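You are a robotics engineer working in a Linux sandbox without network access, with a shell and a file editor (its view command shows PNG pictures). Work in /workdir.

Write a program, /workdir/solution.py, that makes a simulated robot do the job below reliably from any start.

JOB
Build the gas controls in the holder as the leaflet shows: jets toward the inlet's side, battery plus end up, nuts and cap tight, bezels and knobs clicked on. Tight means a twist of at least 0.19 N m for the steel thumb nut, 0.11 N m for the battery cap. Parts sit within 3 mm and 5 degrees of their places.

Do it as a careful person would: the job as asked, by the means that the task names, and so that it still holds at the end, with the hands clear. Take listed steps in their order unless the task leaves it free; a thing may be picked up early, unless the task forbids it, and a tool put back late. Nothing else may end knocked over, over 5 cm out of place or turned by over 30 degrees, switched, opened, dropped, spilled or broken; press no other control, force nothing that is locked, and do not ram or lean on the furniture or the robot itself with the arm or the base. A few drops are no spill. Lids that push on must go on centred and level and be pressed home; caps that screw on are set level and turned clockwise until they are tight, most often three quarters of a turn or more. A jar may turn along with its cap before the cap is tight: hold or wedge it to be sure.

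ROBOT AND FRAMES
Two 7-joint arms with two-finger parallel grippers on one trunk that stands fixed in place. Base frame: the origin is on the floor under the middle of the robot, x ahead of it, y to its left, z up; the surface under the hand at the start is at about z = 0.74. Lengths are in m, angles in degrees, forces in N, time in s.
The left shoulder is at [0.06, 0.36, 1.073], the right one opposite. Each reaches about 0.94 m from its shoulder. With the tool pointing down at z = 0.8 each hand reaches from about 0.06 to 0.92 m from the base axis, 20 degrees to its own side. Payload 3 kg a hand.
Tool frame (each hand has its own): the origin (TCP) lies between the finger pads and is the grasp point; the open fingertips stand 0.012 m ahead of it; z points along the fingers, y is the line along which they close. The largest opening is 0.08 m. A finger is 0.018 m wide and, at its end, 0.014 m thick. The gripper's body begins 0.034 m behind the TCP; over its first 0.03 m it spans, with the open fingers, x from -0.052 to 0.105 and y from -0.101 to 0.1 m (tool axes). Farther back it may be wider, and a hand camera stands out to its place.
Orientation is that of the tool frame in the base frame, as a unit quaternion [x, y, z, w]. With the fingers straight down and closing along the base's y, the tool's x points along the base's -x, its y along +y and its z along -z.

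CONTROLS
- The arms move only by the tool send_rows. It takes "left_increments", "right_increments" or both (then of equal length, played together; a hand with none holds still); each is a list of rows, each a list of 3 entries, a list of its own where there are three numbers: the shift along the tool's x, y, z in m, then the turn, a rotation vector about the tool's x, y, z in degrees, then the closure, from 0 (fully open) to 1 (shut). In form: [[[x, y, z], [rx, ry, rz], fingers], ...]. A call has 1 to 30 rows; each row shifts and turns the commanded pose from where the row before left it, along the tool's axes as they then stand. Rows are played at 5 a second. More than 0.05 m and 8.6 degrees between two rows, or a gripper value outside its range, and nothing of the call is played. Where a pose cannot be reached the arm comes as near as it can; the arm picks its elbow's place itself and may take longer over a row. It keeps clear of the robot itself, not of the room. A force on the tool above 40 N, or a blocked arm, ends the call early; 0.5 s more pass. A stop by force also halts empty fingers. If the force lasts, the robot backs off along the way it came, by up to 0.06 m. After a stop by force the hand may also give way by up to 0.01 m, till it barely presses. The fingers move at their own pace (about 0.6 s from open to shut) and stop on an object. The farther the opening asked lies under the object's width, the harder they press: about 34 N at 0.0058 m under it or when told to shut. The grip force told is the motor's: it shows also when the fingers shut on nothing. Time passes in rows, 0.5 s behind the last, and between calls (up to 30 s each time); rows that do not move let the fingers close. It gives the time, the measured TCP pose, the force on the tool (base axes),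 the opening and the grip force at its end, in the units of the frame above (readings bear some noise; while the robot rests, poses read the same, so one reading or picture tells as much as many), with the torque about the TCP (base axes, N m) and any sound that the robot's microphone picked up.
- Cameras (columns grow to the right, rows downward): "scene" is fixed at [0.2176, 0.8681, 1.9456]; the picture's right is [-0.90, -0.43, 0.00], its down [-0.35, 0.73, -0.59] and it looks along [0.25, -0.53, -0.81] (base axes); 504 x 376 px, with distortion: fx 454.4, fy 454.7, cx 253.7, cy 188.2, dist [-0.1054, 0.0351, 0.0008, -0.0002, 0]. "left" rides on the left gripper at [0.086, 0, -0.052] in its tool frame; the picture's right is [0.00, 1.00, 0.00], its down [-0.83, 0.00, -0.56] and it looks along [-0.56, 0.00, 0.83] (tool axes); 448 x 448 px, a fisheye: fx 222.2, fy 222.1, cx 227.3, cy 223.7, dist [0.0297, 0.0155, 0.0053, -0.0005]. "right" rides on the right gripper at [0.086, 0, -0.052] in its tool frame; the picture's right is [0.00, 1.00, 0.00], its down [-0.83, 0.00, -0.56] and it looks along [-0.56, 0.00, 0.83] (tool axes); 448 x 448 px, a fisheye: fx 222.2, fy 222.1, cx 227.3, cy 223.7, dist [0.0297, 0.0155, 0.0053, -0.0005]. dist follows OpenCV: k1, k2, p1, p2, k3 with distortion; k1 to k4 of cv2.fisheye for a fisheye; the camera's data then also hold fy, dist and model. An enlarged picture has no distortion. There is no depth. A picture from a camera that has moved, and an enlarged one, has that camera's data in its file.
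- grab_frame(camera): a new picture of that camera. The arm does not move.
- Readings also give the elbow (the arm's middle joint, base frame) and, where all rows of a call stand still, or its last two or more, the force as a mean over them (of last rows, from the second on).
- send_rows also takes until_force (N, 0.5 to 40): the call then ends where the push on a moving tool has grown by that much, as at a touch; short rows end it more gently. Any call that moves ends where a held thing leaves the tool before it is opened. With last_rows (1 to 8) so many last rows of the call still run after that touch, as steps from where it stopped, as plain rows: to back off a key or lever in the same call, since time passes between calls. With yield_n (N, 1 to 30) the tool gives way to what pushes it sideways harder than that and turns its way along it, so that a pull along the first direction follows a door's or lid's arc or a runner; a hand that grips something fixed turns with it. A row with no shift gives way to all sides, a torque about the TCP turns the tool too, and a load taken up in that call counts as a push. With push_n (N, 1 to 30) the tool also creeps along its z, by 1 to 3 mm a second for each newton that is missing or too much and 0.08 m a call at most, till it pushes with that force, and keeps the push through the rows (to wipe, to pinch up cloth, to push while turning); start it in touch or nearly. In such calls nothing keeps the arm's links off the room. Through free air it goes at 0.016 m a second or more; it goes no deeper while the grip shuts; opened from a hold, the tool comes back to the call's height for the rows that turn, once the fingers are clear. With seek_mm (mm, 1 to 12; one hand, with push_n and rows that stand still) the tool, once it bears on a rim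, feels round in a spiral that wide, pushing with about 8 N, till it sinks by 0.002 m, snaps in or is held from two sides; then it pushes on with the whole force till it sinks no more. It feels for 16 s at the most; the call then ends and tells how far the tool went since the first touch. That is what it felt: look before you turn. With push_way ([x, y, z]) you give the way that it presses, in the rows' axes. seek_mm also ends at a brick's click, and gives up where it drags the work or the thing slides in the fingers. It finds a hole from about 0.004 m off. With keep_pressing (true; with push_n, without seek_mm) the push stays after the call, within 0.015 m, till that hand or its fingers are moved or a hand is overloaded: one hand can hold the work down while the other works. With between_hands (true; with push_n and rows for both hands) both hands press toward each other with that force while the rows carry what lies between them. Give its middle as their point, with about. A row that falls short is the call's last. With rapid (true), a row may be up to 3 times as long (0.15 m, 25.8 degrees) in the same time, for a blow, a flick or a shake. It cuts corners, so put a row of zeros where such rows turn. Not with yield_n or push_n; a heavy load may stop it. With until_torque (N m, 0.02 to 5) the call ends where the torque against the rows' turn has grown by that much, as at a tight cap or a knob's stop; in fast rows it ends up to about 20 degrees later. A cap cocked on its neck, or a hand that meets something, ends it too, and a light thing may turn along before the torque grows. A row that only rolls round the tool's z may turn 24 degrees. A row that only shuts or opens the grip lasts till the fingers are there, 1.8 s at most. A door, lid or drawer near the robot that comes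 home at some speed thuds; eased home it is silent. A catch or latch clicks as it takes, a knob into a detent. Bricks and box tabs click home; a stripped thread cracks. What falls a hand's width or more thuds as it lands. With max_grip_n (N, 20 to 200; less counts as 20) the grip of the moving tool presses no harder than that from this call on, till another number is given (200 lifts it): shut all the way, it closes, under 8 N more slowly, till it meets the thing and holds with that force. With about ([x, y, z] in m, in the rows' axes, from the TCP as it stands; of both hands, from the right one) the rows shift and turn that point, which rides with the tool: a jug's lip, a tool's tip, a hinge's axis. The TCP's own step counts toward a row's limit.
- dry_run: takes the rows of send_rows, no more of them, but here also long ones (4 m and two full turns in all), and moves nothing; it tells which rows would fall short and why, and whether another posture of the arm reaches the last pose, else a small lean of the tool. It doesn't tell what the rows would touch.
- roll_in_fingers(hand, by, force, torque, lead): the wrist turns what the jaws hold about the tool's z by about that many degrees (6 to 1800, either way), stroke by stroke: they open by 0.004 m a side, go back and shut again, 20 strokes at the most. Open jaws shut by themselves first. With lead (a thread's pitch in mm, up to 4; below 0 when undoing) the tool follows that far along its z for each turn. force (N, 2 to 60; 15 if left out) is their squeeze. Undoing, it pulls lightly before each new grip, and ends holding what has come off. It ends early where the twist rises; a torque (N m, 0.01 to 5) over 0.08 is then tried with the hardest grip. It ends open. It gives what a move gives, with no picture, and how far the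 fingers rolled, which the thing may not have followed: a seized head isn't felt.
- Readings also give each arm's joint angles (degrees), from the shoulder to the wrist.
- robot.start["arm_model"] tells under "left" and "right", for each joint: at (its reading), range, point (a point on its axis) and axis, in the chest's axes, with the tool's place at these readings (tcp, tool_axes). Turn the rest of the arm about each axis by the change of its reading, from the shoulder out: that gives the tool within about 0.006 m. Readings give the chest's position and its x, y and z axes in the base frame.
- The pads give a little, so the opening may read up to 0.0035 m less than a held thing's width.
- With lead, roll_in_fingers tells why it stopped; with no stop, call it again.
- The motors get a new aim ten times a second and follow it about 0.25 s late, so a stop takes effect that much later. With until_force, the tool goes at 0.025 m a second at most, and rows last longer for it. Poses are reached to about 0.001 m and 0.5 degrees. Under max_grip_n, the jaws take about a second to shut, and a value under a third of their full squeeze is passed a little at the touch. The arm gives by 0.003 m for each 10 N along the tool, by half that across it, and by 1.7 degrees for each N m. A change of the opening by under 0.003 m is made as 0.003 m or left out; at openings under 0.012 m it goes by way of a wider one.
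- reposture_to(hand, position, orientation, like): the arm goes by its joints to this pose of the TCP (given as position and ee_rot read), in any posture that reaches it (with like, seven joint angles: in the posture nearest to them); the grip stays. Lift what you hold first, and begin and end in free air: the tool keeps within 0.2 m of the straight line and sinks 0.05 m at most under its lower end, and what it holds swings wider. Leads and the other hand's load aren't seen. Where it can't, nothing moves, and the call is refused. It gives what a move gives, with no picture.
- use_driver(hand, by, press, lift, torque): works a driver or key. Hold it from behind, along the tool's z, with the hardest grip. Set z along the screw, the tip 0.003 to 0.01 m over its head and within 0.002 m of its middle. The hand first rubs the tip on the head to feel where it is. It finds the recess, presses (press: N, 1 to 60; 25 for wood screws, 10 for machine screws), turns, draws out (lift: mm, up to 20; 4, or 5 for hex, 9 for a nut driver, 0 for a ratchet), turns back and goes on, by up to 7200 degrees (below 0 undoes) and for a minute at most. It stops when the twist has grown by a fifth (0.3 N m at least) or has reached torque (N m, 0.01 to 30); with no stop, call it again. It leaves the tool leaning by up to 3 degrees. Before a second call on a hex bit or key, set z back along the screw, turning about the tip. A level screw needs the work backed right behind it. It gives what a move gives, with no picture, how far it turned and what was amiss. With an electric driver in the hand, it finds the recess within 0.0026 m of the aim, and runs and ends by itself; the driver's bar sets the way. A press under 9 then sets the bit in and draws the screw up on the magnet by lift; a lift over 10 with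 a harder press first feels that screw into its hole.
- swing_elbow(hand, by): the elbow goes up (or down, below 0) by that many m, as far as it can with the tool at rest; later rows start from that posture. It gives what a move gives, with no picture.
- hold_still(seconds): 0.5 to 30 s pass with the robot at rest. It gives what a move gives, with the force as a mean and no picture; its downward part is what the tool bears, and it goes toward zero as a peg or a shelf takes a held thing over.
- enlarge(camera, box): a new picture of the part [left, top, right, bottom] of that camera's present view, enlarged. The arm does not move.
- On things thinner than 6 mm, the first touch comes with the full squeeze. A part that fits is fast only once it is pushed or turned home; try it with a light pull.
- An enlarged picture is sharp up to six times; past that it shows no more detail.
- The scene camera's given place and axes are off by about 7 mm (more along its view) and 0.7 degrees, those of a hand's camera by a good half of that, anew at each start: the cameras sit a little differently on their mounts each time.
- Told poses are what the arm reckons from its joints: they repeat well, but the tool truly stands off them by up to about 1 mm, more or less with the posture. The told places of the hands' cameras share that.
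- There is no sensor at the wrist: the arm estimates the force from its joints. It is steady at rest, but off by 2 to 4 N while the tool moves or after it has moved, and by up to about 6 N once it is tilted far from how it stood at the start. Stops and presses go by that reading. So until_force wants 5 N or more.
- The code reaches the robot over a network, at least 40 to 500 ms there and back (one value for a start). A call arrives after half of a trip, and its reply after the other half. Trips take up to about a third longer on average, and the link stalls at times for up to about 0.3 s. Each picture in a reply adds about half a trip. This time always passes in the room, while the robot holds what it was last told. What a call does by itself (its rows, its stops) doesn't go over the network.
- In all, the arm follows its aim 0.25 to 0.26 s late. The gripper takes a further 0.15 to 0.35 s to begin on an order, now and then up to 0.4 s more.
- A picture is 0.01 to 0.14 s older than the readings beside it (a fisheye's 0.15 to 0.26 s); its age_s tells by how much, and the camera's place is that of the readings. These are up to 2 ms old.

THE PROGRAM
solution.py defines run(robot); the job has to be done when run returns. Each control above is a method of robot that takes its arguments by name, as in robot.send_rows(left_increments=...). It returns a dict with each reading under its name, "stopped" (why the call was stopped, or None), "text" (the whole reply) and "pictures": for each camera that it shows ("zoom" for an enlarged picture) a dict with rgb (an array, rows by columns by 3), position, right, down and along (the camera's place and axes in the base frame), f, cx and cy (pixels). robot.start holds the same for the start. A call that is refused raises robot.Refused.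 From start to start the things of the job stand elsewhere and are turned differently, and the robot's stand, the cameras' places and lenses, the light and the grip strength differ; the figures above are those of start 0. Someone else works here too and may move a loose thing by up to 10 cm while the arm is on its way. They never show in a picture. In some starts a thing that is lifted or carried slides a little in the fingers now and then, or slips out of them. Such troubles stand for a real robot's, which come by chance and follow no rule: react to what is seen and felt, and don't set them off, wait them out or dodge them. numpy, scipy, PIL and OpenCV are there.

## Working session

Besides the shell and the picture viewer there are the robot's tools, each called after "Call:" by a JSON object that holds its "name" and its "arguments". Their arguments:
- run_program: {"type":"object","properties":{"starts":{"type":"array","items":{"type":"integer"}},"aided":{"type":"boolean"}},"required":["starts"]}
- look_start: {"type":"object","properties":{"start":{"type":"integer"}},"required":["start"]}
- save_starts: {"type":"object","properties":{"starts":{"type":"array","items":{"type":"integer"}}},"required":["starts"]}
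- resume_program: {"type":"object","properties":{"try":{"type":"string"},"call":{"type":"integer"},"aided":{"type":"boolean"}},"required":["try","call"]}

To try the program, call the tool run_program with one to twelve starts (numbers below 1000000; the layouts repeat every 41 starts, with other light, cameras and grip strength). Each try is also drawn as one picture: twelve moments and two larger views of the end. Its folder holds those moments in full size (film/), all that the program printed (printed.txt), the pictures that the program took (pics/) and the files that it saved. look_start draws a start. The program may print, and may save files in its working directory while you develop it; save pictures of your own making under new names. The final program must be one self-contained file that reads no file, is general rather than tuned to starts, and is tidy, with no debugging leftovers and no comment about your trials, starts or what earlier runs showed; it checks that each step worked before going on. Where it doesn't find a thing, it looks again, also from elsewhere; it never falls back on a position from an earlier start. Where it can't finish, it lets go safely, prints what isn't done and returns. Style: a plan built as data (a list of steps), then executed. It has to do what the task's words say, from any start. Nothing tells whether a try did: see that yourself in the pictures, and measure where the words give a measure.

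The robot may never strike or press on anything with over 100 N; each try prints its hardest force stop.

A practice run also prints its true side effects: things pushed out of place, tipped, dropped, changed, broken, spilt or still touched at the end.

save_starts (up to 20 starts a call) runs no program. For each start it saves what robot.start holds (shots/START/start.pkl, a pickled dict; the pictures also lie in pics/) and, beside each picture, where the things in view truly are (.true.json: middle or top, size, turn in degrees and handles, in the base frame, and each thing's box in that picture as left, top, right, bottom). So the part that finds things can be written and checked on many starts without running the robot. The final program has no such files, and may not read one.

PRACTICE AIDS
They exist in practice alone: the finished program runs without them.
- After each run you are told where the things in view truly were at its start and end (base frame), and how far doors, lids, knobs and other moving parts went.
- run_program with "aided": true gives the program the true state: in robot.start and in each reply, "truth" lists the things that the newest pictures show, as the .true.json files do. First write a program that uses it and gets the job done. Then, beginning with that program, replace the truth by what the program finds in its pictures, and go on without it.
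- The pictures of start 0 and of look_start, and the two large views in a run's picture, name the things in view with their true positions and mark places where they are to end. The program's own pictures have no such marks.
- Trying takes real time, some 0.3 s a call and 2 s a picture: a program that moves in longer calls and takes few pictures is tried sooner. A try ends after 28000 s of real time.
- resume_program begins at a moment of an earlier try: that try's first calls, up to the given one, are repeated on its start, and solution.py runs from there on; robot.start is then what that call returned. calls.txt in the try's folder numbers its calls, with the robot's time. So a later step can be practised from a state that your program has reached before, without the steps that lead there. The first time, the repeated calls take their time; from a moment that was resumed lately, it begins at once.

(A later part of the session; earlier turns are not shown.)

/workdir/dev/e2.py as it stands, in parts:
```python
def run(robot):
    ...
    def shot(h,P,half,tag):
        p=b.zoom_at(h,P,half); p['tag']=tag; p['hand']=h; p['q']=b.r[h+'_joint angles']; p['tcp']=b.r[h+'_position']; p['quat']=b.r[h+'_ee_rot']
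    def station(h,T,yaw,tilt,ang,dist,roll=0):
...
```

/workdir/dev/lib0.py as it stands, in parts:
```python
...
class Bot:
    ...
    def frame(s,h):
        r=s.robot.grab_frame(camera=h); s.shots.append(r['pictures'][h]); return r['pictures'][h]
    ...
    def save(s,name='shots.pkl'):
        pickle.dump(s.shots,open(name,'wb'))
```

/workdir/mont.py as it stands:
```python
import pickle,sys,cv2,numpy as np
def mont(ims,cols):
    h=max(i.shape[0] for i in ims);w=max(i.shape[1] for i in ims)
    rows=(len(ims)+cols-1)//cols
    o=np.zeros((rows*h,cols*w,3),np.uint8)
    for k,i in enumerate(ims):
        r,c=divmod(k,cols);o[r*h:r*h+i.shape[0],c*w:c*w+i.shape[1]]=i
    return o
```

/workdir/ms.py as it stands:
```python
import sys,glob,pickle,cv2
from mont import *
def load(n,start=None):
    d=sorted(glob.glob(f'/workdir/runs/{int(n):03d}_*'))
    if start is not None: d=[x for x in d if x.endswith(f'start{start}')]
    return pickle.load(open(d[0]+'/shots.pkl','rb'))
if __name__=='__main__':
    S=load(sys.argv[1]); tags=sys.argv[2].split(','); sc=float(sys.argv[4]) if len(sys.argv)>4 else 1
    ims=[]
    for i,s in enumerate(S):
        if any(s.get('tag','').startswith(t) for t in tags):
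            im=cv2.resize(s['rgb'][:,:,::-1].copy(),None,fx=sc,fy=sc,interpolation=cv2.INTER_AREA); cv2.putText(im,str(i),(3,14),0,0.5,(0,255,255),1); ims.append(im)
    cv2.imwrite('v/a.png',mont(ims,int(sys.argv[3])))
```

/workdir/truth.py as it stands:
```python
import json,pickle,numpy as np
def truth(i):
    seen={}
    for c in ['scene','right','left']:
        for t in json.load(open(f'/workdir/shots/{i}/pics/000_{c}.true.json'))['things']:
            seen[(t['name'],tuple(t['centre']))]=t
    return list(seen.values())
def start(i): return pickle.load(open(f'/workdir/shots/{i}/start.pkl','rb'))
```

```bash
mkdir -p /workdir/src; cd /workdir; cat > src/10_geometry.py <<'E'
import cv2
import numpy as np
from scipy import ndimage
from scipy.spatial import ConvexHull, cKDTree
from scipy.spatial.transform import Rotation

MM = 0.001
UP = np.array([0.0, 0.0, 1.0])
TABLE = 0.74
HANDS = ("left", "right")


# ---------------------------------------------------------------- poses (4 x 4 matrices)

def pose(position=(0, 0, 0), rotation=None):
    t = np.eye(4)
    t[:3, 3] = position
    if rotation is not None:
        t[:3, :3] = rotation
    return t


def shift(x=0.0, y=0.0, z=0.0):
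    return pose((x, y, z))


def turn(axis, degrees):
    """A turn about "x", "y", "z" or a unit vector."""
    axis = np.eye(3)["xyz".index(axis)] if isinstance(axis, str) else np.asarray(axis, float)
    return pose(rotation=cv2.Rodrigues(axis * np.radians(degrees))[0])


def inverse(t):
    return pose(-t[:3, :3].T @ t[:3, 3], t[:3, :3].T)


def apply(t, points):
    return np.asarray(points, float) @ t[:3, :3].T + t[:3, 3]


def unit(v):
    v = np.asarray(v, float)
    return v / np.maximum(np.linalg.norm(v, axis=-1, keepdims=True), 1e-12)


def rotation_vector(matrix):
    return Rotation.from_matrix(matrix[:3, :3]).as_rotvec()


def angle_between(a, b):
    return float(np.degrees(np.arccos(np.clip(unit(a) @ unit(b), -1, 1))))


def swing(a, b):
    """The least turn that takes direction a to direction b."""
    axis = np.cross(a, b)
    if np.linalg.norm(axis) < 1e-9:
        axis = np.cross(a, (0.6, 0.8, 0.1))
    return turn(unit(axis), angle_between(a, b))


def about(point, rotation):
    return pose(point) @ rotation @ pose(-np.asarray(point))


def heading(v):
    return float(np.degrees(np.arctan2(v[1], v[0])))


def wrap(degrees):
    return (degrees + 180.0) % 360.0 - 180.0


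def distance(a, b):
    return float(np.linalg.norm(a[:3, 3] - b[:3, 3]))


# ---------------------------------------------------------------- shapes

class Shape:
    """Convex solids that hide and collide, and the edges that a camera sees. Sizes are given in mm."""

    def __init__(self, spacing=1.5):
        self.spacing = spacing
        self.solids = []
        self.cones = []
        self.points = np.zeros((0, 3))
        self.tangents = np.zeros((0, 3))

    def solid(self, corners):
        corners = np.asarray(corners, float) * MM
        hull = ConvexHull(corners)
        self.solids.append((corners[hull.vertices], np.unique(hull.equations.round(6), axis=0)))
        return self

    def edge(self, points, tangents):
        self.points = np.vstack([self.points, points * MM])
        self.tangents = np.vstack([self.tangents, unit(tangents)])
        return self

    def line(self, *corners):
        for a, b in zip(np.array(corners[:-1], float), np.array(corners[1:], float)):
            n = max(1, round(np.linalg.norm(b - a) / self.spacing))
            self.edge(a + np.outer((np.arange(n) + 0.5) / n, b - a), np.tile(b - a, (n, 1)))
        return self

    def ring(self, radius, z, frame=np.eye(4), arc=(0, 360)):
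        n = max(16, round(np.radians(arc[1] - arc[0]) * radius / self.spacing))
        a = np.radians(arc[0] + (np.arange(n) + 0.5) / n * (arc[1] - arc[0]))
        points = np.c_[radius * np.cos(a), radius * np.sin(a), np.full(n, z)]
        return self.edge(apply(frame, points), np.c_[-np.sin(a), np.cos(a), 0 * a] @ frame[:3, :3].T)

    def prism(self, outline, axis, low, high, edges=True):
        """A convex outline drawn out along axis 0, 1 or 2."""
        ends = [np.insert(np.array(outline, float), axis, level, axis=1) for level in (low, high)]
        if edges:
            for end in ends:
                self.line(*end, end[0])
            for a, b in zip(*ends):
                self.line(a, b)
        return self.solid(np.vstack(ends))

    def box(self, x, y, z, edges=True):
        return self.prism([(x[0], y[0]), (x[1], y[0]), (x[1], y[1]), (x[0], y[1])], 2, *z, edges)

    def lathe(self, profile, frame=np.eye(4), rings=None):
        """A convex solid of revolution from (radius, z) pairs; rings lists the pairs that show as edges."""
        a = np.radians(np.arange(0, 360, 18))
        self.solid(apply(frame, [(r * c, r * s, z) for r, z in profile for c, s in zip(np.cos(a), np.sin(a))]))
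        for i in range(len(profile)) if rings is None else rings:
            self.ring(*profile[i], frame)
        for (r0, z0), (r1, z1) in zip(profile, profile[1:]):
            n = int(abs(z1 - z0) / self.spacing)
            for k in (np.arange(n) + 0.5) / max(n, 1):
                centre = apply(frame, (0, 0, z0 + k * (z1 - z0))) * MM
                self.cones.append([*centre, *frame[:3, 2], (r0 + k * (r1 - r0)) * MM, (r1 - r0) / (z1 - z0)])
        return self

    def done(self):
        most = max(len(planes) for _, planes in self.solids)
        self.planes = np.array([np.vstack([p] + [p[:1]] * (most - len(p))) for _, p in self.solids])
        self.corners = np.vstack([corners for corners, _ in self.solids])
        self.cones = np.array(self.cones).reshape(-1, 8)
        self.middle = (self.corners.min(0) + self.corners.max(0)) / 2
        self.radius = np.linalg.norm(self.corners - self.middle, axis=1).max()
        return self

    def depth(self, points):
        """About how far each point lies outside the shape (below zero inside)."""
        return (self.planes[..., :3] @ points.T + self.planes[..., 3:]).max(1).min(0)

    def hides(self, points, eye, margin=-0.15 * MM):
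        start = (self.planes[..., :3] @ points.T + self.planes[..., 3:] - margin).astype(np.float32)
        end = (self.planes[..., :3] @ eye + self.planes[..., 3] - margin).astype(np.float32)[..., None]
        with np.errstate(divide="ignore", invalid="ignore"):
            crossing = start / (start - end)
        enter = np.where(start > 0, np.where(end > 0, 2, crossing), 0).max(1)
        leave = np.where(end > 0, np.where(start > 0, -1, crossing), 1).min(1)
        return (enter < leave).any(0)

    def edges_from(self, eye, every=1):
        """The points and tangents of the edges and outlines that are seen from eye."""
        points, tangents = [self.points[::every]], [self.tangents[::every]]
        if len(self.cones):
            cones = self.cones[::every]
            centre, axis, radius, slope = cones[:, :3], cones[:, 3:6], cones[:, 6:7], cones[:, 7:8]
            height = ((eye - centre) * axis).sum(1, keepdims=True)
            out = eye - centre - height * axis
            cos = (radius + slope * height) / np.maximum(np.linalg.norm(out, axis=1, keepdims=True), 1e-9)
            seen = np.abs(cos[:, 0]) < 0.98
            sin = np.sqrt(1 - np.clip(cos, -1, 1) ** 2)
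            for side in (-1, 1):
                spoke = cos * unit(out) + side * sin * np.cross(axis, unit(out))
                points.append((centre + radius * spoke)[seen])
                tangents.append(unit(axis + slope * spoke)[seen])
        points, tangents = np.vstack(points), np.vstack(tangents)
        seen = ~self.hides(points, eye) & (np.abs((tangents * unit(eye - points)).sum(1)) < 0.97)
        return points[seen], tangents[seen]
E
cat > src/30_vision.py <<'E'


# ---------------------------------------------------------------- pictures, and shapes fitted to their edges

def sample(image, uv):
    """The image at the pixels uv (..., 2)."""
    flat = np.asarray(uv, np.float32).reshape(-1, 2)
    count = len(flat)
    grid = np.resize(flat, (count // 1024 + 1, 1024, 2)) if count else np.zeros((1, 1, 2), np.float32)
    out = cv2.remap(image, grid, None, cv2.INTER_LINEAR, borderMode=cv2.BORDER_REPLICATE)
    return out.reshape(-1, *image.shape[2:])[:count].reshape(*np.shape(uv)[:-1], *image.shape[2:])


class View:
    """An enlarged picture with its camera's pose; blockers are (shape, pose) pairs that stand in its way."""

    def __init__(self, picture, mount=np.eye(4), blockers=()):
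        self.rgb = picture["rgb"]
        axes = Rotation.from_matrix(np.array([picture[k] for k in ("right", "down", "along")]).T).as_matrix()
        self.told = pose(picture["position"], axes)
        self.camera = self.told @ mount
        self.f, self.centre = picture["f"], np.array([picture["cx"], picture["cy"]])
        self.blockers = list(blockers)
        self.smooth = cv2.GaussianBlur(self.rgb.astype(np.float32), (0, 0), 1.0)
        self.dx = cv2.Scharr(self.smooth, -1, 1, 0, scale=1 / 32)
        self.dy = cv2.Scharr(self.smooth, -1, 0, 1, scale=1 / 32)
        self.noise = float(np.median(np.linalg.norm(self.dx[::3, ::3], axis=2)))

    @property
    def eye(self):
        return self.camera[:3, 3]

    def project(self, points):
        local = (np.asarray(points) - self.eye) @ self.camera[:3, :3]
        return local[..., :2] / np.maximum(local[..., 2:], 1e-3) * self.f + self.centre

    def rays(self, uv):
        flat = (np.asarray(uv, float) - self.centre) / self.f
        return unit(np.concatenate([flat, np.ones_like(flat[..., :1])], -1) @ self.camera[:3, :3].T)

    def on_level(self, uv, z):
        rays = self.rays(uv)
        return self.eye + rays * (z - self.eye[2]) / rays[..., 2:]

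    def shows(self, points, border=3, blockers=()):
        """Which points lie in the picture and behind no blocker."""
        uv = self.project(points)
        seen = ((uv > border) & (uv < np.array(self.rgb.shape[1::-1]) - 1 - border)).all(-1)
        for shape, at, margin in [*self.blockers, *blockers]:
            if seen.any():
                back = inverse(at)
                seen[seen] = ~shape.hides(apply(back, points[seen]), apply(back, self.eye), margin)
        return seen

    def outline(self, shape, at, every=1, blockers=()):
        """The shape's visible edge points and their tangents, in the base frame."""
        points, tangents = shape.edges_from(apply(inverse(at), self.eye), every)
        points, tangents = apply(at, points), tangents @ at[:3, :3].T
        seen = self.shows(points, blockers=blockers)
        return points[seen], tangents[seen]

    def normals(self, points, tangents):
        """Pixels, edge normals in the picture, and the pixels along them that a shift of one metre gives."""
        local = (points - self.eye) @ self.camera[:3, :3]
        uv = local[:, :2] / local[:, 2:] * self.f + self.centre
        along = unit(self.project(points + 1e-4 * tangents) - uv)
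        normal = np.c_[-along[:, 1], along[:, 0]]
        slope = np.c_[normal, -(normal * local[:, :2]).sum(1) / local[:, 2]] * self.f / local[:, 2:]
        return uv, normal, slope @ self.camera[:3, :3].T

    def nearest_edges(self, uv, normal, sigma):
        """How far along its normal each point is from an edge of the picture, and the trust in that."""
        steps = np.arange(-np.ceil(2.5 * sigma) - 1, np.ceil(2.5 * sigma) + 2)
        line = uv[:, None] + steps[:, None] * normal[:, None]
        dx, dy = sample(self.dx, line), sample(self.dy, line)
        nx, ny = normal[:, :1, None].astype(np.float32), normal[:, 1:, None].astype(np.float32)
        across = np.sqrt(((dx * nx + dy * ny) ** 2).sum(2))
        aslant = ((dy * nx - dx * ny) ** 2).sum(2)[:, 1:-1]
        before, here, after = across[:, :-2], across[:, 1:-1], across[:, 2:]
        peak = (here > before) & (here >= after)
        where = steps[1:-1] + np.where(peak, (after - before) / (2 * (2 * here - before - after) + 1e-6), 0)
        clear = np.maximum(here - 1.5 * self.noise, 0)
        weight = peak * clear / (clear + 2.0) * (here ** 2 / (here ** 2 + aslant + 1e-6)) ** 4
        weight = weight * np.exp(-0.5 * (where / sigma) ** 2)
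        total = weight.sum(1)
        return (weight * where).sum(1) / (total + 1e-9), np.minimum(total, weight.max(1) * 1.5)


def stepped(at, centre, step):
    """The pose after a small shift and turn about centre."""
    return pose(step[:3]) @ about(centre, pose(rotation=cv2.Rodrigues(step[3:].copy())[0])) @ at


def fit(shape, at, views, widths=(2.0, 1.0, 0.5, 0.25), free=(0, 1, 2, 3, 4, 5), every=1, blockers=(), rounds=3):
    """Move a shape till its edges lie on those of the pictures. widths: how far to look, in mm, stage by stage.

    free lists the shifts (0 to 2) and turns (3 to 5) along the base's axes that may change.
    Gives the pose and the share of the edges that were found.
    """
    free, support = list(free), 0.0
    for width in widths:
        back = inverse(at)
        outlines = [view.outline(shape, at, every, blockers) for view in views]
        outlines = [(view, apply(back, p), t @ back[:3, :3].T) for view, (p, t) in zip(views, outlines) if len(p)]
        if not outlines:
            return at, 0.0
        for _ in range(rounds):
            centre = apply(at, shape.middle)
            rows, offsets, weights = [], [], []
            for view, points, tangents in outlines:
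                points = apply(at, points)
                uv, normal, slope = view.normals(points, tangents @ at[:3, :3].T)
                scale = np.median(np.linalg.norm(slope, axis=1))
                offset, weight = view.nearest_edges(uv, normal, max(width * MM * scale, 1.0))
                rows.append(np.c_[slope, np.cross(points - centre, slope)] / scale)
                offsets.append(offset / scale)
                weights.append(weight)
            rows, offsets, weights = np.vstack(rows)[:, free], np.concatenate(offsets), np.concatenate(weights)
            damping = np.array([1.0] * 3 + [min(shape.radius, 0.015) ** 2] * 3)[free] * 0.002 * (weights.sum() + 1)
            step = np.zeros(6)
            step[free] = np.linalg.solve(rows.T * weights @ rows + np.diag(damping), rows.T * weights @ offsets)
            at = stepped(at, centre, step)
            support = float(weights.mean())
    return at, support
E
cat > dv.py <<'E'
"""dev helpers: load src modules into one namespace"""
import glob,pickle,sys,os
for _f in sorted(glob.glob('/workdir/src/*.py')):
    exec(compile(open(_f).read(),_f,'exec'),globals())
from mont import mont
from ms import load
from truth import truth,start
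np.set_printoptions(suppress=True,linewidth=160,precision=4)
def overlay(view,items,scale=2,crop=None):
    im=cv2.resize(view.rgb[:,:,::-1].copy(),None,fx=scale,fy=scale,interpolation=cv2.INTER_CUBIC)
    for k,(shape,at) in enumerate(items):
        p,t=view.outline(shape,at)
        if not len(p): continue
        for u in (view.project(p)+0.5)*scale-0.5:
            cv2.circle(im,(int(round(u[0]*16)),int(round(u[1]*16))),12,[(0,255,0),(255,0,255),(255,255,0),(0,0,255)][k%4],-1,cv2.LINE_AA,4)
    if crop is not None:
        shape,at=items[0]; u=(view.project(apply(at,shape.middle))+0.5)*scale
        im=cv2.getRectSubPix(im,(crop,crop),tuple(map(float,u)))
    return im
def label(im,s):
    cv2.putText(im,str(s),(3,14),0,0.5,(0,255,255),1); return im
E
cat > dev/cal0.py <<'E'
from dv import *
from scipy.optimize import least_squares
S=load(5)
clicks={0:{'A':(195,137),'B':(190,263)},1:{'A':(198,87),'B':(193,197)},4:{'A':(118,87),'B':(232,146)},7:{'A':(127,138),'B':(220,206)},8:{'A':(201,93),'B':(196,160)},11:{'A':(197,117),'B':(195,241)},12:{'A':(234,129)},18:{'A':(213,242),'B':(113,242)},19:{'B':(89,132)},22:{'B':(95,117)},25:{'B':(96,117)},15:{'A':(224,178),'B':(98,178)},
2:{'H':(86,121)},5:{'H':(81,171)},9:{'H':(72,123)},13:{'H':(122,84)},16:{'H':(185,93)},20:{'H':(247,149)},23:{'H':(240,173)},27:{'H':(160,90)}}
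V={i:View(S[i]) for i in clicks}
obs=[(i,'ABH'.index(k),(np.array(u)+0.5)/0.74-0.5) for i,c in clicks.items() for k,u in c.items()]
def mount(x): return pose(x[:3]*MM,Rotation.from_rotvec(np.radians(x[3:6])).as_matrix())
def res(x):
    out=[]
    for i,k,u in obs:
        V[i].camera=V[i].told@mount(x); out.append(V[i].project(x[6+3*k:9+3*k])-u)
    return np.concatenate(out)
x=least_squares(res,np.r_[np.zeros(6),0.61,0.29,0.752,0.66,0.29,0.752,0.74,0.2,0.76],x_scale=np.r_[np.ones(6),[1e-3]*9]).x
print(x,res(x).std())
rad=[4,4,4]
for it in range(3):
    new=[]
    for i,k,u in obs:
        if i==15: continue
        V[i].camera=V[i].told@mount(x)
        best=None
        for r in (3.5,3.75,4,4.25,4.5):
            sh=Shape(0.4).box((-1,1),(-1,1),(-2,-1),False).ring(r,0).done(); sh.middle[:]=0
            at,s=fit(sh,pose(x[6+3*k:9+3*k]),[V[i]],free=(0,1),widths=(1,.5,.25,.1))
            if best is None or s>best[0]: best=(s,r,at)
        new.append((i,k,V[i].project(best[2][:3,3])))
        if it==2: print(i,k,round(best[0],2),best[1],end=' | ')
    obs=new
    x=least_squares(res,x,x_scale=np.r_[np.ones(6),[1e-3]*9]).x
    print(x,res(x).std())
r=res(x).reshape(-1,2)
for (i,k,u),e in zip(obs,r): print(i,k,np.round(e/V[i].f*np.linalg.norm(V[i].eye-x[6+3*k:9+3*k])*1000,2),end=' ')
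np.save('dev/mount0_left.npy',mount(x))
E
PYTHONPATH=. python3 dev/cal0.py
```

```text
Traceback (most recent call last):
  File "/workdir/dev/cal0.py", line 1, in <module>
    from dv import *
  File "/workdir/dv.py", line 4, in <module>
    exec(compile(open(_f).read(),_f,'exec'),globals())
    ~~~~^^^^^^^^^^^^^^^^^^^^^^^^^^^^^^^^^^^^^^^^^^^^^^
  File "/workdir/src/10_geometry.py", line 1, in <module>
    import cv2
ModuleNotFoundError: No module named 'cv2'
```

```bash
cd /workdir; echo $PYTHONPATH | cut -c1-300; cat > py <<'E'
#!/bin/bash
cd /workdir; export PYTHONPATH=/workdir:$PYTHONPATH OMP_NUM_THREADS=1 OPENBLAS_NUM_THREADS=1; exec python3 "$@"
E
chmod +x py; ./py dev/cal0.py
```

```text
[ 1.8662 -0.8028 -1.9255  0.278   0.0772 -0.1477  0.615   0.2822  0.7531  0.6631  0.2822  0.7533  0.74    0.2058  0.7606] 0.7905277212098482
[ 1.7416 -0.7611 -1.7235  0.312   0.119  -0.123   0.6152  0.2822  0.7534  0.663   0.2822  0.7533  0.7399  0.2057  0.7605] 0.49046137949929997
[ 1.7411 -0.7633 -1.7269  0.3116  0.119  -0.1231  0.6151  0.2822  0.7534  0.663   0.2822  0.7533  0.7399  0.2057  0.7605] 0.4901584487454829
0 0 0.68 3.5 | 0 1 0.67 4 | 1 0 0.57 3.5 | 1 1 0.66 3.5 | 4 0 0.75 3.5 | 4 1 0.61 4 | 7 0 0.72 3.5 | 7 1 0.65 4.25 | 8 0 0.59 3.5 | 8 1 0.55 3.5 | 11 0 0.64 3.5 | 11 1 0.63 4 | 12 0 0.58 3.5 | 18 0 0.64 3.5 | 18 1 0.62 4.25 | 19 1 0.93 3.5 | 22 1 0.93 3.5 | 25 1 0.93 3.5 | 2 2 0.81 4.5 | 5 2 0.85 4.5 | 9 2 0.87 4.25 | 13 2 0.84 4.5 | 16 2 0.85 4.5 | 20 2 0.77 4.5 | 23 2 0.8 4.25 | 27 2 0.82 4.5 | [ 1.7404 -0.7625 -1.7281  0.3117  0.1193 -0.1233  0.6151  0.2822  0.7534  0.663   0.2822  0.7533  0.7399  0.2057  0.7605] 0.48994636653361784
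0 0 [-0.06  0.21] 0 1 [0.12 0.04] 1 0 [-0.02  0.01] 1 1 [-0.07 -0.24] 4 0 [-0.02 -0.08] 4 1 [0.23 0.34] 7 0 [ 0.02 -0.02] 7 1 [-0.1  -0.03] 8 0 [-0.16 -0.01] 8 1 [-0.26 -0.2 ] 11 0 [ 0.1  -0.07] 11 1 [ 0.16 -0.07] 12 0 [0.16 0.1 ] 18 0 [-0.04 -0.13] 18 1 [ 0.12 -0.03] 19 1 [-0.2   0.24] 22 1 [ 0.02 -0.06] 25 1 [-0.03 -0.02] 2 2 [ 0.06 -0.06] 5 2 [0.07 0.1 ] 9 2 [-0.2   0.02] 13 2 [ 0.18 -0.05] 16 2 [0.24 0.02] 20 2 [-0.21  0.29] 23 2 [ 0.16 -0.48] 27 2 [-0.08  0.07] 
```

```bash
cd /workdir; df -h . | tail -1
cat > src/40_arm.py <<'E'


# ---------------------------------------------------------------- an arm with its hand and camera

DOWN = turn("y", 180)
CAMERA = shift(0.0864, 0, -0.052) @ turn("z", 90) @ turn("x", -34.21)
OPEN = 0.08


class Trouble(Exception):
    """A step did not go as planned."""


def twist_and_swing(t):
    """A tool's orientation as a turn about the vertical (degrees) and then a lean (rotation vector)."""
    lean = swing(-UP, t[:3, 2])
    return heading(-(lean[:3, :3].T @ t[:3, 0])), rotation_vector(lean)


class Kinematics:
    """The arm's joints, for judging many poses at once."""

    def __init__(self, start, hand):
        model = start["arm_model"][hand]
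        chest = pose(start["chest position"], np.array(start["chest axes"]).T)
        self.zero = np.radians(model["at"])
        self.limits = np.radians(model["range"])
        self.points = apply(chest, model["point"])
        self.axes = unit(np.array(model["axis"]) @ chest[:3, :3].T)
        self.tool = chest @ pose(model["tcp"], np.array(model["tool_axes"]).T)
        self.shoulder = self.points[0]
        self.side = self.axes[0, 2]

    def forward(self, q):
        """Tool poses, and each joint's point and axis, for joint angles q (n, 7)."""
        t = np.tile(np.eye(4), (len(q), 1, 1))
        points, axes = [], []
        for j in range(7):
            points.append(t[:, :3, :3] @ self.points[j] + t[:, :3, 3])
            axes.append(t[:, :3, :3] @ self.axes[j])
            step = np.tile(np.eye(4), (len(q), 1, 1))
            step[:, :3, :3] = Rotation.from_rotvec(np.outer(q[:, j] - self.zero[j], self.axes[j])).as_matrix()
            step[:, :3, 3] = self.points[j] - step[:, :3, :3] @ self.points[j]
            t = t @ step
        return t @ self.tool, np.stack(points, 1), np.stack(axes, 1)

    def solve(self, goals):
        """Elbow-up joint angles for the poses, and whether they reach them within the joints' ranges."""
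        goals = np.asarray(goals)
        out = goals[:, :3, 3] - self.shoulder
        q = np.tile(np.radians([0, 10, 0, 105, 0, 65, 0.0]), (len(goals), 1))
        q[:, 0] = self.side * np.arctan2(out[:, 1], out[:, 0])
        q[:, 6] = q[:, 0] - self.side * np.arctan2(-goals[:, 1, 1], goals[:, 0, 1]) - self.side * np.pi / 2
        rest = np.array([0, 0, 0.3, 0, 0, 0, 0])
        for _ in range(30):
            t, points, axes = self.forward(q)
            turns = Rotation.from_matrix(goals[:, :3, :3] @ t[:, :3, :3].transpose(0, 2, 1)).as_rotvec()
            error = np.c_[goals[:, :3, 3] - t[:, :3, 3], 0.3 * turns]
            jacobian = np.concatenate([np.cross(axes, t[:, None, :3, 3] - points), 0.3 * axes], 2)
            normal = jacobian @ jacobian.transpose(0, 2, 1) + np.diag(1e-4 + rest ** 2)
            step = np.linalg.solve(normal, jacobian @ error[..., None] - (rest ** 2 * q)[..., None])[..., 0]
            q = q + step / np.maximum(np.abs(step).max(1, keepdims=True) / 0.5, 1)
            q[:, 3] = np.maximum(q[:, 3], np.radians(31))
        middle = self.limits[6].mean()
        q[:, 6] = (q[:, 6] - middle + np.pi) % (2 * np.pi) - np.pi + middle
        inside = ((q > self.limits[:, 0] + 0.06) & (q < self.limits[:, 1] - 0.06)).all(1)
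        return q, inside & (np.linalg.norm(error, axis=1) < 0.5 * MM)


class Arm:
    """Moves one hand, keeps track of its commanded pose and takes its pictures."""

    def __init__(self, robot, hand):
        self.robot, self.hand = robot, hand
        self.kinematics = Kinematics(robot.start, hand)
        self.lens = robot.start["pictures"][hand]
        self.mount = np.eye(4)
        self.aim = View(self.lens).told @ inverse(CAMERA)
        self.reply = robot.start
        self.opening = OPEN

    def read(self, name):
        return np.array(self.reply[f"{self.hand}_{name}"], float)

    @property
    def measured(self):
        return pose(self.read("position"), Rotation.from_quat(self.read("ee_rot")).as_matrix())

    @property
    def gap(self):
        return float(self.read("finger_gap"))

    def rows(self, poses):
        rows, last = [], self.aim
        for t in poses:
            step = inverse(last) @ t
            closure = float(np.clip(1 - self.opening / OPEN, 0, 1))
            rows.append([step[:3, 3].tolist(), np.degrees(rotation_vector(step)).tolist(), closure])
            last = t
        return {f"{self.hand}_increments": rows}

    def follow(self, poses, **options):
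        """Play the poses as rows. Gives the reason of a stop, or None."""
        for first in range(0, len(poses), 30):
            batch = poses[first:first + 30]
            self.reply = self.robot.send_rows(**self.rows(batch), **options)
            self.aim = batch[-1]
            astray = distance(self.aim, self.measured) > 4 * MM
            if self.reply["stopped"] or "push_n" in options or astray and "is now the measured" in self.reply["text"]:
                self.aim = self.measured
            if self.reply["stopped"]:
                return self.reply["stopped"]
        return None

    def path(self, goals, step=0.04, degrees=8.0):
        """Poses from the commanded one through the goals, turning the way round that the wrist allows."""
        q, _ = self.kinematics.solve([self.aim, *goals])
        q[0] = np.radians(self.read("joint angles"))
        wrist = np.degrees(q[:, 0] - q[:, 6]) * self.kinematics.side
        poses = []
        for a, b, expected in zip([self.aim, *goals], goals, np.diff(wrist)):
            (twist, lean), (twist_b, lean_b) = twist_and_swing(a), twist_and_swing(b)
            by = expected + wrap(twist_b - twist - expected)
            sweep = abs(by) + np.degrees(np.linalg.norm(lean_b - lean))
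            count = int(max(1, np.ceil(distance(a, b) / step), np.ceil(sweep / degrees)))
            for k in np.arange(1, count + 1) / count:
                leaning = pose(a[:3, 3] + k * (b[:3, 3] - a[:3, 3]), cv2.Rodrigues(lean + k * (lean_b - lean))[0])
                poses.append(leaning @ turn("z", twist + k * by) @ DOWN)
        return poses

    def move(self, *goals, step=0.04, degrees=8.0):
        """Go through the goals in free air and come to rest."""
        poses = self.path(goals, step, degrees)
        stopped = self.follow(poses + poses[-1:] * 2)
        if stopped or distance(self.measured, goals[-1]) > 4 * MM:
            self.aim = self.measured
            raise Trouble(f"the {self.hand} hand did not get there ({stopped or 'out of reach'})")

    def set_opening(self, opening):
        self.opening = opening
        self.follow([self.aim] * 3)

    def look(self, point, half, blockers=()):
        """An enlarged picture that spans half metres to each side of the point."""
        local = apply(inverse(self.aim @ CAMERA @ self.mount), point)
        flat = (local[:2] + [[-half, 0], [half, 0]]) / max(local[2], 0.02)
        reach = np.maximum(np.linalg.norm(flat, axis=1, keepdims=True), 1e-9)
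        angle = np.arctan(reach)
        bent = angle * np.polyval([*self.lens["dist"][::-1], 1], angle ** 2)
        (left, a), (right, b) = flat / reach * bent * self.lens["f"] + (self.lens["cx"], self.lens["cy"])
        box = np.clip([left, (a + b) / 2 - 8, right, (a + b) / 2 + 8], 0, self.lens["rgb"].shape[0] - 1)
        picture = self.robot.enlarge(camera=self.hand, box=box.tolist())["pictures"]["zoom"]
        return View(picture, self.mount, blockers)
E
cat > build <<'E'
#!/bin/bash
cd /workdir; cat src/*.py "$@" > solution.py; python3 -m py_compile solution.py && wc -l solution.py
E
chmod +x build
cat > dev/rec.py <<'E'


import pickle
class Rec:
    """dev: records all pictures"""
    def __init__(s,robot):
        s._r=robot; s.shots=[]; s.tag=''; s.last=dict(robot.start); s.start=robot.start; s.Refused=robot.Refused; s.truth={}
        s.note(robot.start)
    def note(s,r):
        for t in r.get('truth',[]) or []: s.truth[(t['name'],tuple(t['centre']))]=t
    def __getattr__(s,name):
        f=getattr(s._r,name)
        def call(**k):
            r=f(**k); s.note(r)
            if 't' in r: s.last=r
            for p in r.get('pictures',{}).values():
                h=k.get('camera'); d=dict(p); d.update(tag=s.tag,hand=h,q=s.last.get(f'{h}_joint angles'),tcp=s.last.get(f'{h}_position'),gap=s.last.get(f'{h}_finger_gap'),box=k.get('box'))
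                d['rgb']=cv2.imencode('.png',p['rgb'])[1]
                s.shots.append(d)
            return r
        return call
    def save(s):
        pickle.dump(s.shots,open('shots.pkl','wb')); pickle.dump(list(s.truth.values()),open('truth.pkl','wb'))
E
cat > dev/e4.py <<'E'
def sight(target,yaw,lean,ang,dist):
    R=turn('z',yaw)@turn('y',-lean)@DOWN
    d=R[:3,:3]@np.array([-np.sin(np.radians(ang)),0,np.cos(np.radians(ang))])
    return pose(np.array(target)-d*dist-R[:3,:3]@CAMERA[:3,3])@R
def run(robot):
    robot=Rec(robot)
    A={h:Arm(robot,h) for h in HANDS}
    park={h:pose((0.3,s*0.5,1.1))@DOWN for h,s in zip(HANDS,(1,-1))}
    A['right'].move(park['right'])
    def look(a,P,half,tag):
        robot.tag=tag; v=a.look(P,half); robot.shots[-1]['aim']=a.aim; robot.shots[-1]['P']=P; return v
    blue=[]
    for h,ys in (('left',(0.21,0.55)),('right',(-0.13,-0.47))):
        a=A[h]
        for y in ys:
            for x in (0.49,0.81):
                for k,(cx,cy) in enumerate(((min(x,0.68),y),(x-0.19 if x<0.6 else 0.5,y+(0.06 if y>0 else -0.06)))):
                    a.move(pose((cx+0.0864,cy,1.07))@DOWN)
                    v=look(a,(x,y,TABLE),0.2,f'tile {x} {y} {k}')
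                    c=v.smooth; m=(c[...,2]>1.5*c[...,0]+10)&(c[...,2]>1.35*c[...,1])
                    if k==0 and m.sum()>50: blue.append(v.on_level(np.argwhere(m)[:,::-1],0.775))
                    for t in list(robot.truth.values()):
                        P=t['centre']
                        if abs(P[0]-x)<=0.16+(x<0.6)*0.02*(P[0]<x) and abs(P[1]-y)<=0.17 and t['size'][0]<0.1:
                            look(a,P,0.05,f"part {t['name']} {k}")
        B=np.vstack(blue); ymax=np.percentile(B[:,1],99) if h=='left' else np.percentile(B[:,1],1)
        seat=np.median(B[abs(B[:,1]-ymax)<0.06],0); s=1 if h=='left' else -1
        for yaw,lean,ang,dist in ((0,0,0,0.24),(0,25,34,0.24),(0,-25,25,0.24),(-70*s,0,34,0.24),(-140*s,0,25,0.24),(70*s,0,30,0.24)):
            try:
                a.move(sight(seat,yaw,lean,ang,dist)); look(a,seat,0.055,'seat')
            except Trouble as e: print(e,yaw,lean)
        a.move(park[h])
    robot.save()
E
cat > ms.py <<'E'
import sys,glob,pickle,cv2
from mont import *
def rundir(n,start=None):
    d=sorted(glob.glob(f'/workdir/runs/{int(n):03d}_*'))
    if start is not None: d=[x for x in d if x.endswith(f'start{start}')]
    return d[0]
def load(n,start=None):
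    S=pickle.load(open(rundir(n,start)+'/shots.pkl','rb'))
    for s in S:
        if s['rgb'].ndim<3: s['rgb']=cv2.imdecode(s['rgb'],1)
    return S
if __name__=='__main__':
    S=load(sys.argv[1]); tags=sys.argv[2].split(','); sc=float(sys.argv[4]) if len(sys.argv)>4 else 1
    ims=[]
    for i,s in enumerate(S):
        if any(s.get('tag','').startswith(t) or str(i)==t for t in tags):
            im=cv2.resize(s['rgb'][:,:,::-1].copy(),None,fx=sc,fy=sc,interpolation=cv2.INTER_AREA); cv2.putText(im,str(i),(3,14),0,0.5,(0,255,255),1); ims.append(im)
    cv2.imwrite('v/a.png',mont(ims,int(sys.argv[3])))
E
cat > dev/t1.py <<'E'
from dv import *
import time
st=start(0)
S=load(5)
K=Kinematics(st,'left')
G=[View(s).told@inverse(CAMERA) for s in S[:29] if s.get('tag')=='seat']
t=time.time();q,ok=K.solve(G);print(time.time()-t)
for a,b,o in zip(q,[s for s in S[:29] if s.get('tag')=='seat'],ok): print(np.round(np.degrees(a)),np.round(b['q']),o)
K=Kinematics(st,'right')
print(np.degrees(K.solve([pose((0.6016,0.0853,1.061))@turn('z',y)@DOWN for y in (0,-60,-100,90,170,200)])[0]))
for lean in (0,10,20,30,40,50):
    xs=np.arange(0.8,1,0.002); q,ok=K.solve([pose((x,-0.36,0.76))@turn('y',-lean)@DOWN for x in xs]); print(lean,xs[ok].max()-0.06)
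E
./py dev/t1.py; ./build dev/rec.py dev/e4.py
```

```text
/dev/vda        252G  1.5G   80G   2% /
0.027557849884033203
[ 8. 31. -0. 98. -0. 51.  8.] [ 1. 31.  8. 98. -5. 51. 11.] True
[  9.  18.  -0. 125.  -0.  37.  10.] [  1.  18.   8. 125.  -4.  37.  12.] True
[  7.  19.   0. 123.  -0.  38. -53.] [ -9.  20.  16. 123.  -9.  38. -47.] True
[ 15.  27.   0. 105.   0.  48. -45.] [ -1.  28.  18. 105. -11.  49. -38.] True
[ 20.  15.   0. 153.  32. -18. -14.] [ 48.  17. -37. 154. -10. -17.  25.] True
[ 7. 44.  0. 78.  3. 82.  7.] [ 6. 44.  1. 78.  2. 83.  7.] True
[ 11.  20.   0. 122.   0.  38.  56.] [ 18.  20.  -7. 122.   4.  38.  53.] True
[ 11.  22.   0. 118.  -0.  39. 102.] [ 25.  23. -14. 118.   8.  40.  96.] True
[  1.  17.  -0. 120.  -0.  43.  91.] [ 17.  18. -17. 120.   8.  43.  86.] True
[  10.   24.    0.  115.   -0.   41. -214.] [ 61.  40. -55. 112.  42.  51. 119.] False
[  10.   25.    0.  114.   -0.   41. -199.] [ 76.  92. -93. 108.  91.  94. 119.] True
[  10.   25.    0.  114.   -0.   41. -199.] [ 76.  91. -93. 108.  90.  93. 119.] True
[ 23.  30.   0. 106. -27.  57. 131.] [ 86.  81. -82. 103.  58.  74.  80.] False
[[  39.4208   28.3863   -0.       80.1486   -0.0055   71.4715   39.425 ]
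 [  39.4168   28.3832   -0.       80.1534   -0.0055   71.4698   99.421 ]
 [  39.4157   28.3764    0.       80.164    -0.0055   71.4659 -220.5801]
 [  39.4238   28.3732   -0.       80.1692   -0.0055   71.4641  -50.572 ]
 [  39.4195   28.3649   -0.       80.1822   -0.0055   71.4593 -130.5763]
 [  39.4175   28.3667   -0.       80.1793   -0.0055   71.4604 -160.5783]]
0 0.798
10 0.8300000000000001
20 0.8560000000000001
30 0.8760000000000001
40 0.8860000000000001
50 0.8900000000000001
511 solution.py
```

Call:
{"name": "run_program", "arguments": {"starts": [0,5,11], "aided": true}}

```text
start 0: the program ran to its end; ended at 97 s after 87 calls; force stops 0; side effects: none; picture: runs/007_start0/film.png
truly, at the start (base frame, m): gas manifold middle [0.75, 0.1, 0.774], turned -91.0 degrees; control strip middle [0.85, 0.124, 0.762], turned -91.0 degrees; gas valve middle [0.582, 0.19, 0.779], turned -75.0 degrees; gas valve middle [0.569, 0.381, 0.779], turned -159.0 degrees; gas valve middle [0.841, 0.397, 0.779], turned -25.0 degrees; white spacer middle [0.748, 0.559, 0.758], turned -175.0 degrees; white spacer middle [0.615, 0.399, 0.772], turned 92.0 degrees; teal battery middle [0.474, -0.168, 0.765], turned 164.0 degrees; black bezel middle [0.584, -0.202, 0.751], turned 80.0 degrees; small silver knob middle [0.587, -0.406, 0.753], turned -74.0 degrees; black bezel middle [0.626, -0.277, 0.761], turned -7.0 degrees; small silver knob middle [0.695, -0.196, 0.767], turned -172.0 degrees; black bezel middle [0.586, -0.062, 0.75], turned 46.0 degrees; small silver knob middle [0.711, -0.37, 0.76], turned 170.0 degrees; steel thumb nut middle [0.673, 0.557, 0.747], turned 66.0 degrees; steel thumb nut middle [0.603, 0.562, 0.747], turned 17.0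 degrees
truly, at the end (base frame, m): gas manifold middle [0.75, 0.1, 0.774], turned -91.0 degrees; control strip middle [0.85, 0.124, 0.762], turned -91.0 degrees; gas valve middle [0.582, 0.19, 0.779], turned -75.0 degrees; gas valve middle [0.569, 0.381, 0.779], turned -159.0 degrees; gas valve middle [0.841, 0.397, 0.779], turned -25.0 degrees; white spacer middle [0.748, 0.559, 0.758], turned -175.0 degrees; white spacer middle [0.615, 0.399, 0.772], turned 92.0 degrees; teal battery middle [0.474, -0.168, 0.765], turned 164.0 degrees; black bezel middle [0.584, -0.202, 0.751], turned 80.0 degrees; small silver knob middle [0.587, -0.406, 0.753], turned -74.0 degrees; black bezel middle [0.626, -0.277, 0.761], turned -7.0 degrees; small silver knob middle [0.695, -0.196, 0.767], turned -172.0 degrees; black bezel middle [0.586, -0.062, 0.75], turned 46.0 degrees; small silver knob middle [0.711, -0.37, 0.76], turned 170.0 degrees; steel thumb nut middle [0.673, 0.557, 0.747], turned 66.0 degrees; steel thumb nut middle [0.603, 0.562, 0.747], turned 17.0 degrees

start 5: the program ran to its end; ended at 95 s after 87 calls; force stops 0; side effects: none; picture: runs/007_start5/film.png
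truly, at the start (base frame, m): gas manifold middle [0.752, -0.002, 0.774], turned -90.0 degrees; control strip middle [0.824, -0.013, 0.762], turned -90.0 degrees; gas valve middle [0.568, 0.115, 0.752], turned 57.0 degrees; gas valve middle [0.675, 0.498, 0.779], turned -3.0 degrees; gas valve middle [0.54, 0.299, 0.779], turned 111.0 degrees; white spacer middle [0.85, 0.206, 0.758], turned -11.0 degrees; white spacer middle [0.575, 0.39, 0.758], turned -138.0 degrees; teal battery middle [0.696, -0.53, 0.765], turned -171.0 degrees; black bezel middle [0.858, -0.268, 0.747], turned -20.0 degrees; small silver knob middle [0.707, -0.474, 0.762], turned -158.0 degrees; black bezel middle [0.563, -0.345, 0.751], turned 55.0 degrees; small silver knob middle [0.715, -0.38, 0.767], turned -96.0 degrees; black bezel middle [0.589, -0.159, 0.75], turned -136.0 degrees; small silver knob middle [0.575, -0.479, 0.753], turned 26.0 degrees; steel thumb nut middle [0.729, 0.466, 0.747], turned -54.0 degrees; steel thumb nut middle [0.69, 0.148, 0.752], turned 87.0 degrees
truly, at the end (base frame, m): gas manifold middle [0.752, -0.002, 0.774], turned -90.0 degrees; control strip middle [0.824, -0.013, 0.762], turned -90.0 degrees; gas valve middle [0.568, 0.115, 0.752], turned 57.0 degrees; gas valve middle [0.675, 0.498, 0.779], turned -3.0 degrees; gas valve middle [0.54, 0.299, 0.779], turned 111.0 degrees; white spacer middle [0.85, 0.206, 0.758], turned -11.0 degrees; white spacer middle [0.575, 0.39, 0.758], turned -138.0 degrees; teal battery middle [0.696, -0.53, 0.765], turned -171.0 degrees; black bezel middle [0.858, -0.268, 0.747], turned -20.0 degrees; small silver knob middle [0.707, -0.474, 0.762], turned -158.0 degrees; black bezel middle [0.563, -0.345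, 0.751], turned 55.0 degrees; small silver knob middle [0.715, -0.38, 0.767], turned -96.0 degrees; black bezel middle [0.589, -0.159, 0.75], turned -136.0 degrees; small silver knob middle [0.575, -0.479, 0.753], turned 26.0 degrees; steel thumb nut middle [0.729, 0.466, 0.747], turned -54.0 degrees; steel thumb nut middle [0.69, 0.148, 0.752], turned 87.0 degrees

start 11: the program crashed; ended at 71 s after 47 calls; force stops 0; side effects: none; picture: runs/007_start11/film.png
truly, at the start (base frame, m): gas manifold middle [0.635, 0.089, 0.774], turned -89.0 degrees; control strip middle [0.736, 0.128, 0.762], turned -88.0 degrees; gas valve middle [0.444, 0.253, 0.779], turned -31.0 degrees; gas valve middle [0.741, 0.464, 0.779], turned -65.0 degrees; gas valve middle [0.436, 0.088, 0.752], turned 7.0 degrees; white spacer middle [0.693, 0.587, 0.758], turned -154.0 degrees; white spacer middle [0.484, 0.271, 0.747], turned 98.0 degrees; teal battery middle [0.337, -0.14, 0.765], turned 34.0 degrees; black bezel middle [0.547, -0.377, 0.751], turned 0.0 degrees; small silver knob middle [0.741, -0.315, 0.753], turned 63.0 degrees; black bezel middle [0.478, -0.05, 0.747], turned -19.0 degrees; small silver knob middle [0.547, -0.171, 0.767], turned 88.0 degrees; black bezel middle [0.472, -0.147, 0.747], turned -178.0 degrees; small silver knob middle [0.776, -0.202, 0.753], turned -90.0 degrees; steel thumb nut middle [0.554, 0.181, 0.759], turned 21.0 degrees; steel thumb nut middle [0.646, 0.596, 0.747], turned 123.0 degrees
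truly, at the end (base frame, m): gas manifold middle [0.635, 0.089, 0.774], turned -89.0 degrees; control strip middle [0.736, 0.128, 0.762], turned -88.0 degrees; gas valve middle [0.444, 0.253, 0.779], turned -31.0 degrees; gas valve middle [0.741, 0.464, 0.779], turned -65.0 degrees; gas valve middle [0.436, 0.088, 0.752], turned 7.0 degrees; white spacer middle [0.693, 0.587, 0.758], turned -154.0 degrees; white spacer middle [0.484, 0.271, 0.747], turned 98.0 degrees; teal battery middle [0.337, -0.14, 0.765], turned 34.0 degrees; black bezel middle [0.547, -0.377, 0.751], turned 0.0 degrees; small silver knob middle [0.741, -0.315, 0.753], turned 63.0 degrees; black bezel middle [0.478, -0.05, 0.747], turned -19.0 degrees; small silver knob middle [0.547, -0.171, 0.767], turned 88.0 degrees; black bezel middle [0.472, -0.147, 0.747], turned -178.0 degrees; small silver knob middle [0.776, -0.202, 0.753], turned -90.0 degrees; steel thumb nut middle [0.554, 0.181, 0.759], turned 21.0 degrees; steel thumb nut middle [0.646, 0.596, 0.747], turned 123.0 degrees
Traceback (most recent call last):
  File "solution.py", line 503, in run
    look(a,P,0.05,f"part {t['name']} {k}")
    ~~~~^^^^^^^^^^^^^^^^^^^^^^^^^^^^^^^^^^
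  File "solution.py", line 489, in look
    robot.tag=tag; v=a.look(P,half); robot.shots[-1]['aim']=a.aim; robot.shots[-1]['P']=P; return v
                     ~~~~~~^^^^^^^^
  File "solution.py", line 454, in look
    picture = self.robot.enlarge(camera=self.hand, box=box.tolist())["pictures"]["zoom"]
              ~~~~~~~~~~~~~~~~~~^^^^^^^^^^^^^^^^^^^^^^^^^^^^^^^^^^^^
  File "solution.py", line 469, in call
    r=f(**k); s.note(r)
Refused: the box must be [left, top, right, bottom]
```

```bash
cd /workdir; ls runs; ./py ms.py 8 tile,seat 7 0.62; ./py - <<'E'
from dv import *
for n in (7,8,9):
  S=load(n); print(len(S))
  E=np.array([np.r_[(inverse(s['aim'])@View(s).told@inverse(CAMERA))[:3,3]*1000,np.degrees(rotation_vector(inverse(s['aim'])@View(s).told@inverse(CAMERA)))] for s in S])
  for h in HANDS:
    m=np.array([s['hand']==h for s in S]); print(h,E[m].mean(0),E[m].std(0))
print([np.round(s['q']).tolist() for s in S if s['tag']=='seat'])
E
```

```text
003_start0
004_start0
005_start0
006_start0
007_start0
007_start11
007_start5
56
left [ 0.0276 -0.3457  0.4243 -0.0267 -0.0945 -0.0639] [0.3261 0.2744 0.4812 0.0578 0.0533 0.0515]
right [ 0.2176 -0.5172  0.1928 -0.0557 -0.073  -0.0551] [0.4055 0.5068 0.4597 0.0678 0.0733 0.0406]Traceback (most recent call last):
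  File "/workdir/ms.py", line 13, in <module>
    S=load(sys.argv[1]); tags=sys.argv[2].split(','); sc=float(sys.argv[4]) if len(sys.argv)>4 else 1
  File "/workdir/ms.py", line 8, in load
    S=pickle.load(open(rundir(n,start)+'/shots.pkl','rb'))
                       ~~~~~~^^^^^^^^^
  File "/workdir/ms.py", line 6, in rundir
    return d[0]
           ~^^^
IndexError: list index out of range
Traceback (most recent call last):
  File "<stdin>", line 3, in <module>
  File "/workdir/ms.py", line 8, in load
    S=pickle.load(open(rundir(n,start)+'/shots.pkl','rb'))
                       ~~~~~~^^^^^^^^^
  File "/workdir/ms.py", line 6, in rundir
    return d[0]
           ~^^^
IndexError: list index out of range
```

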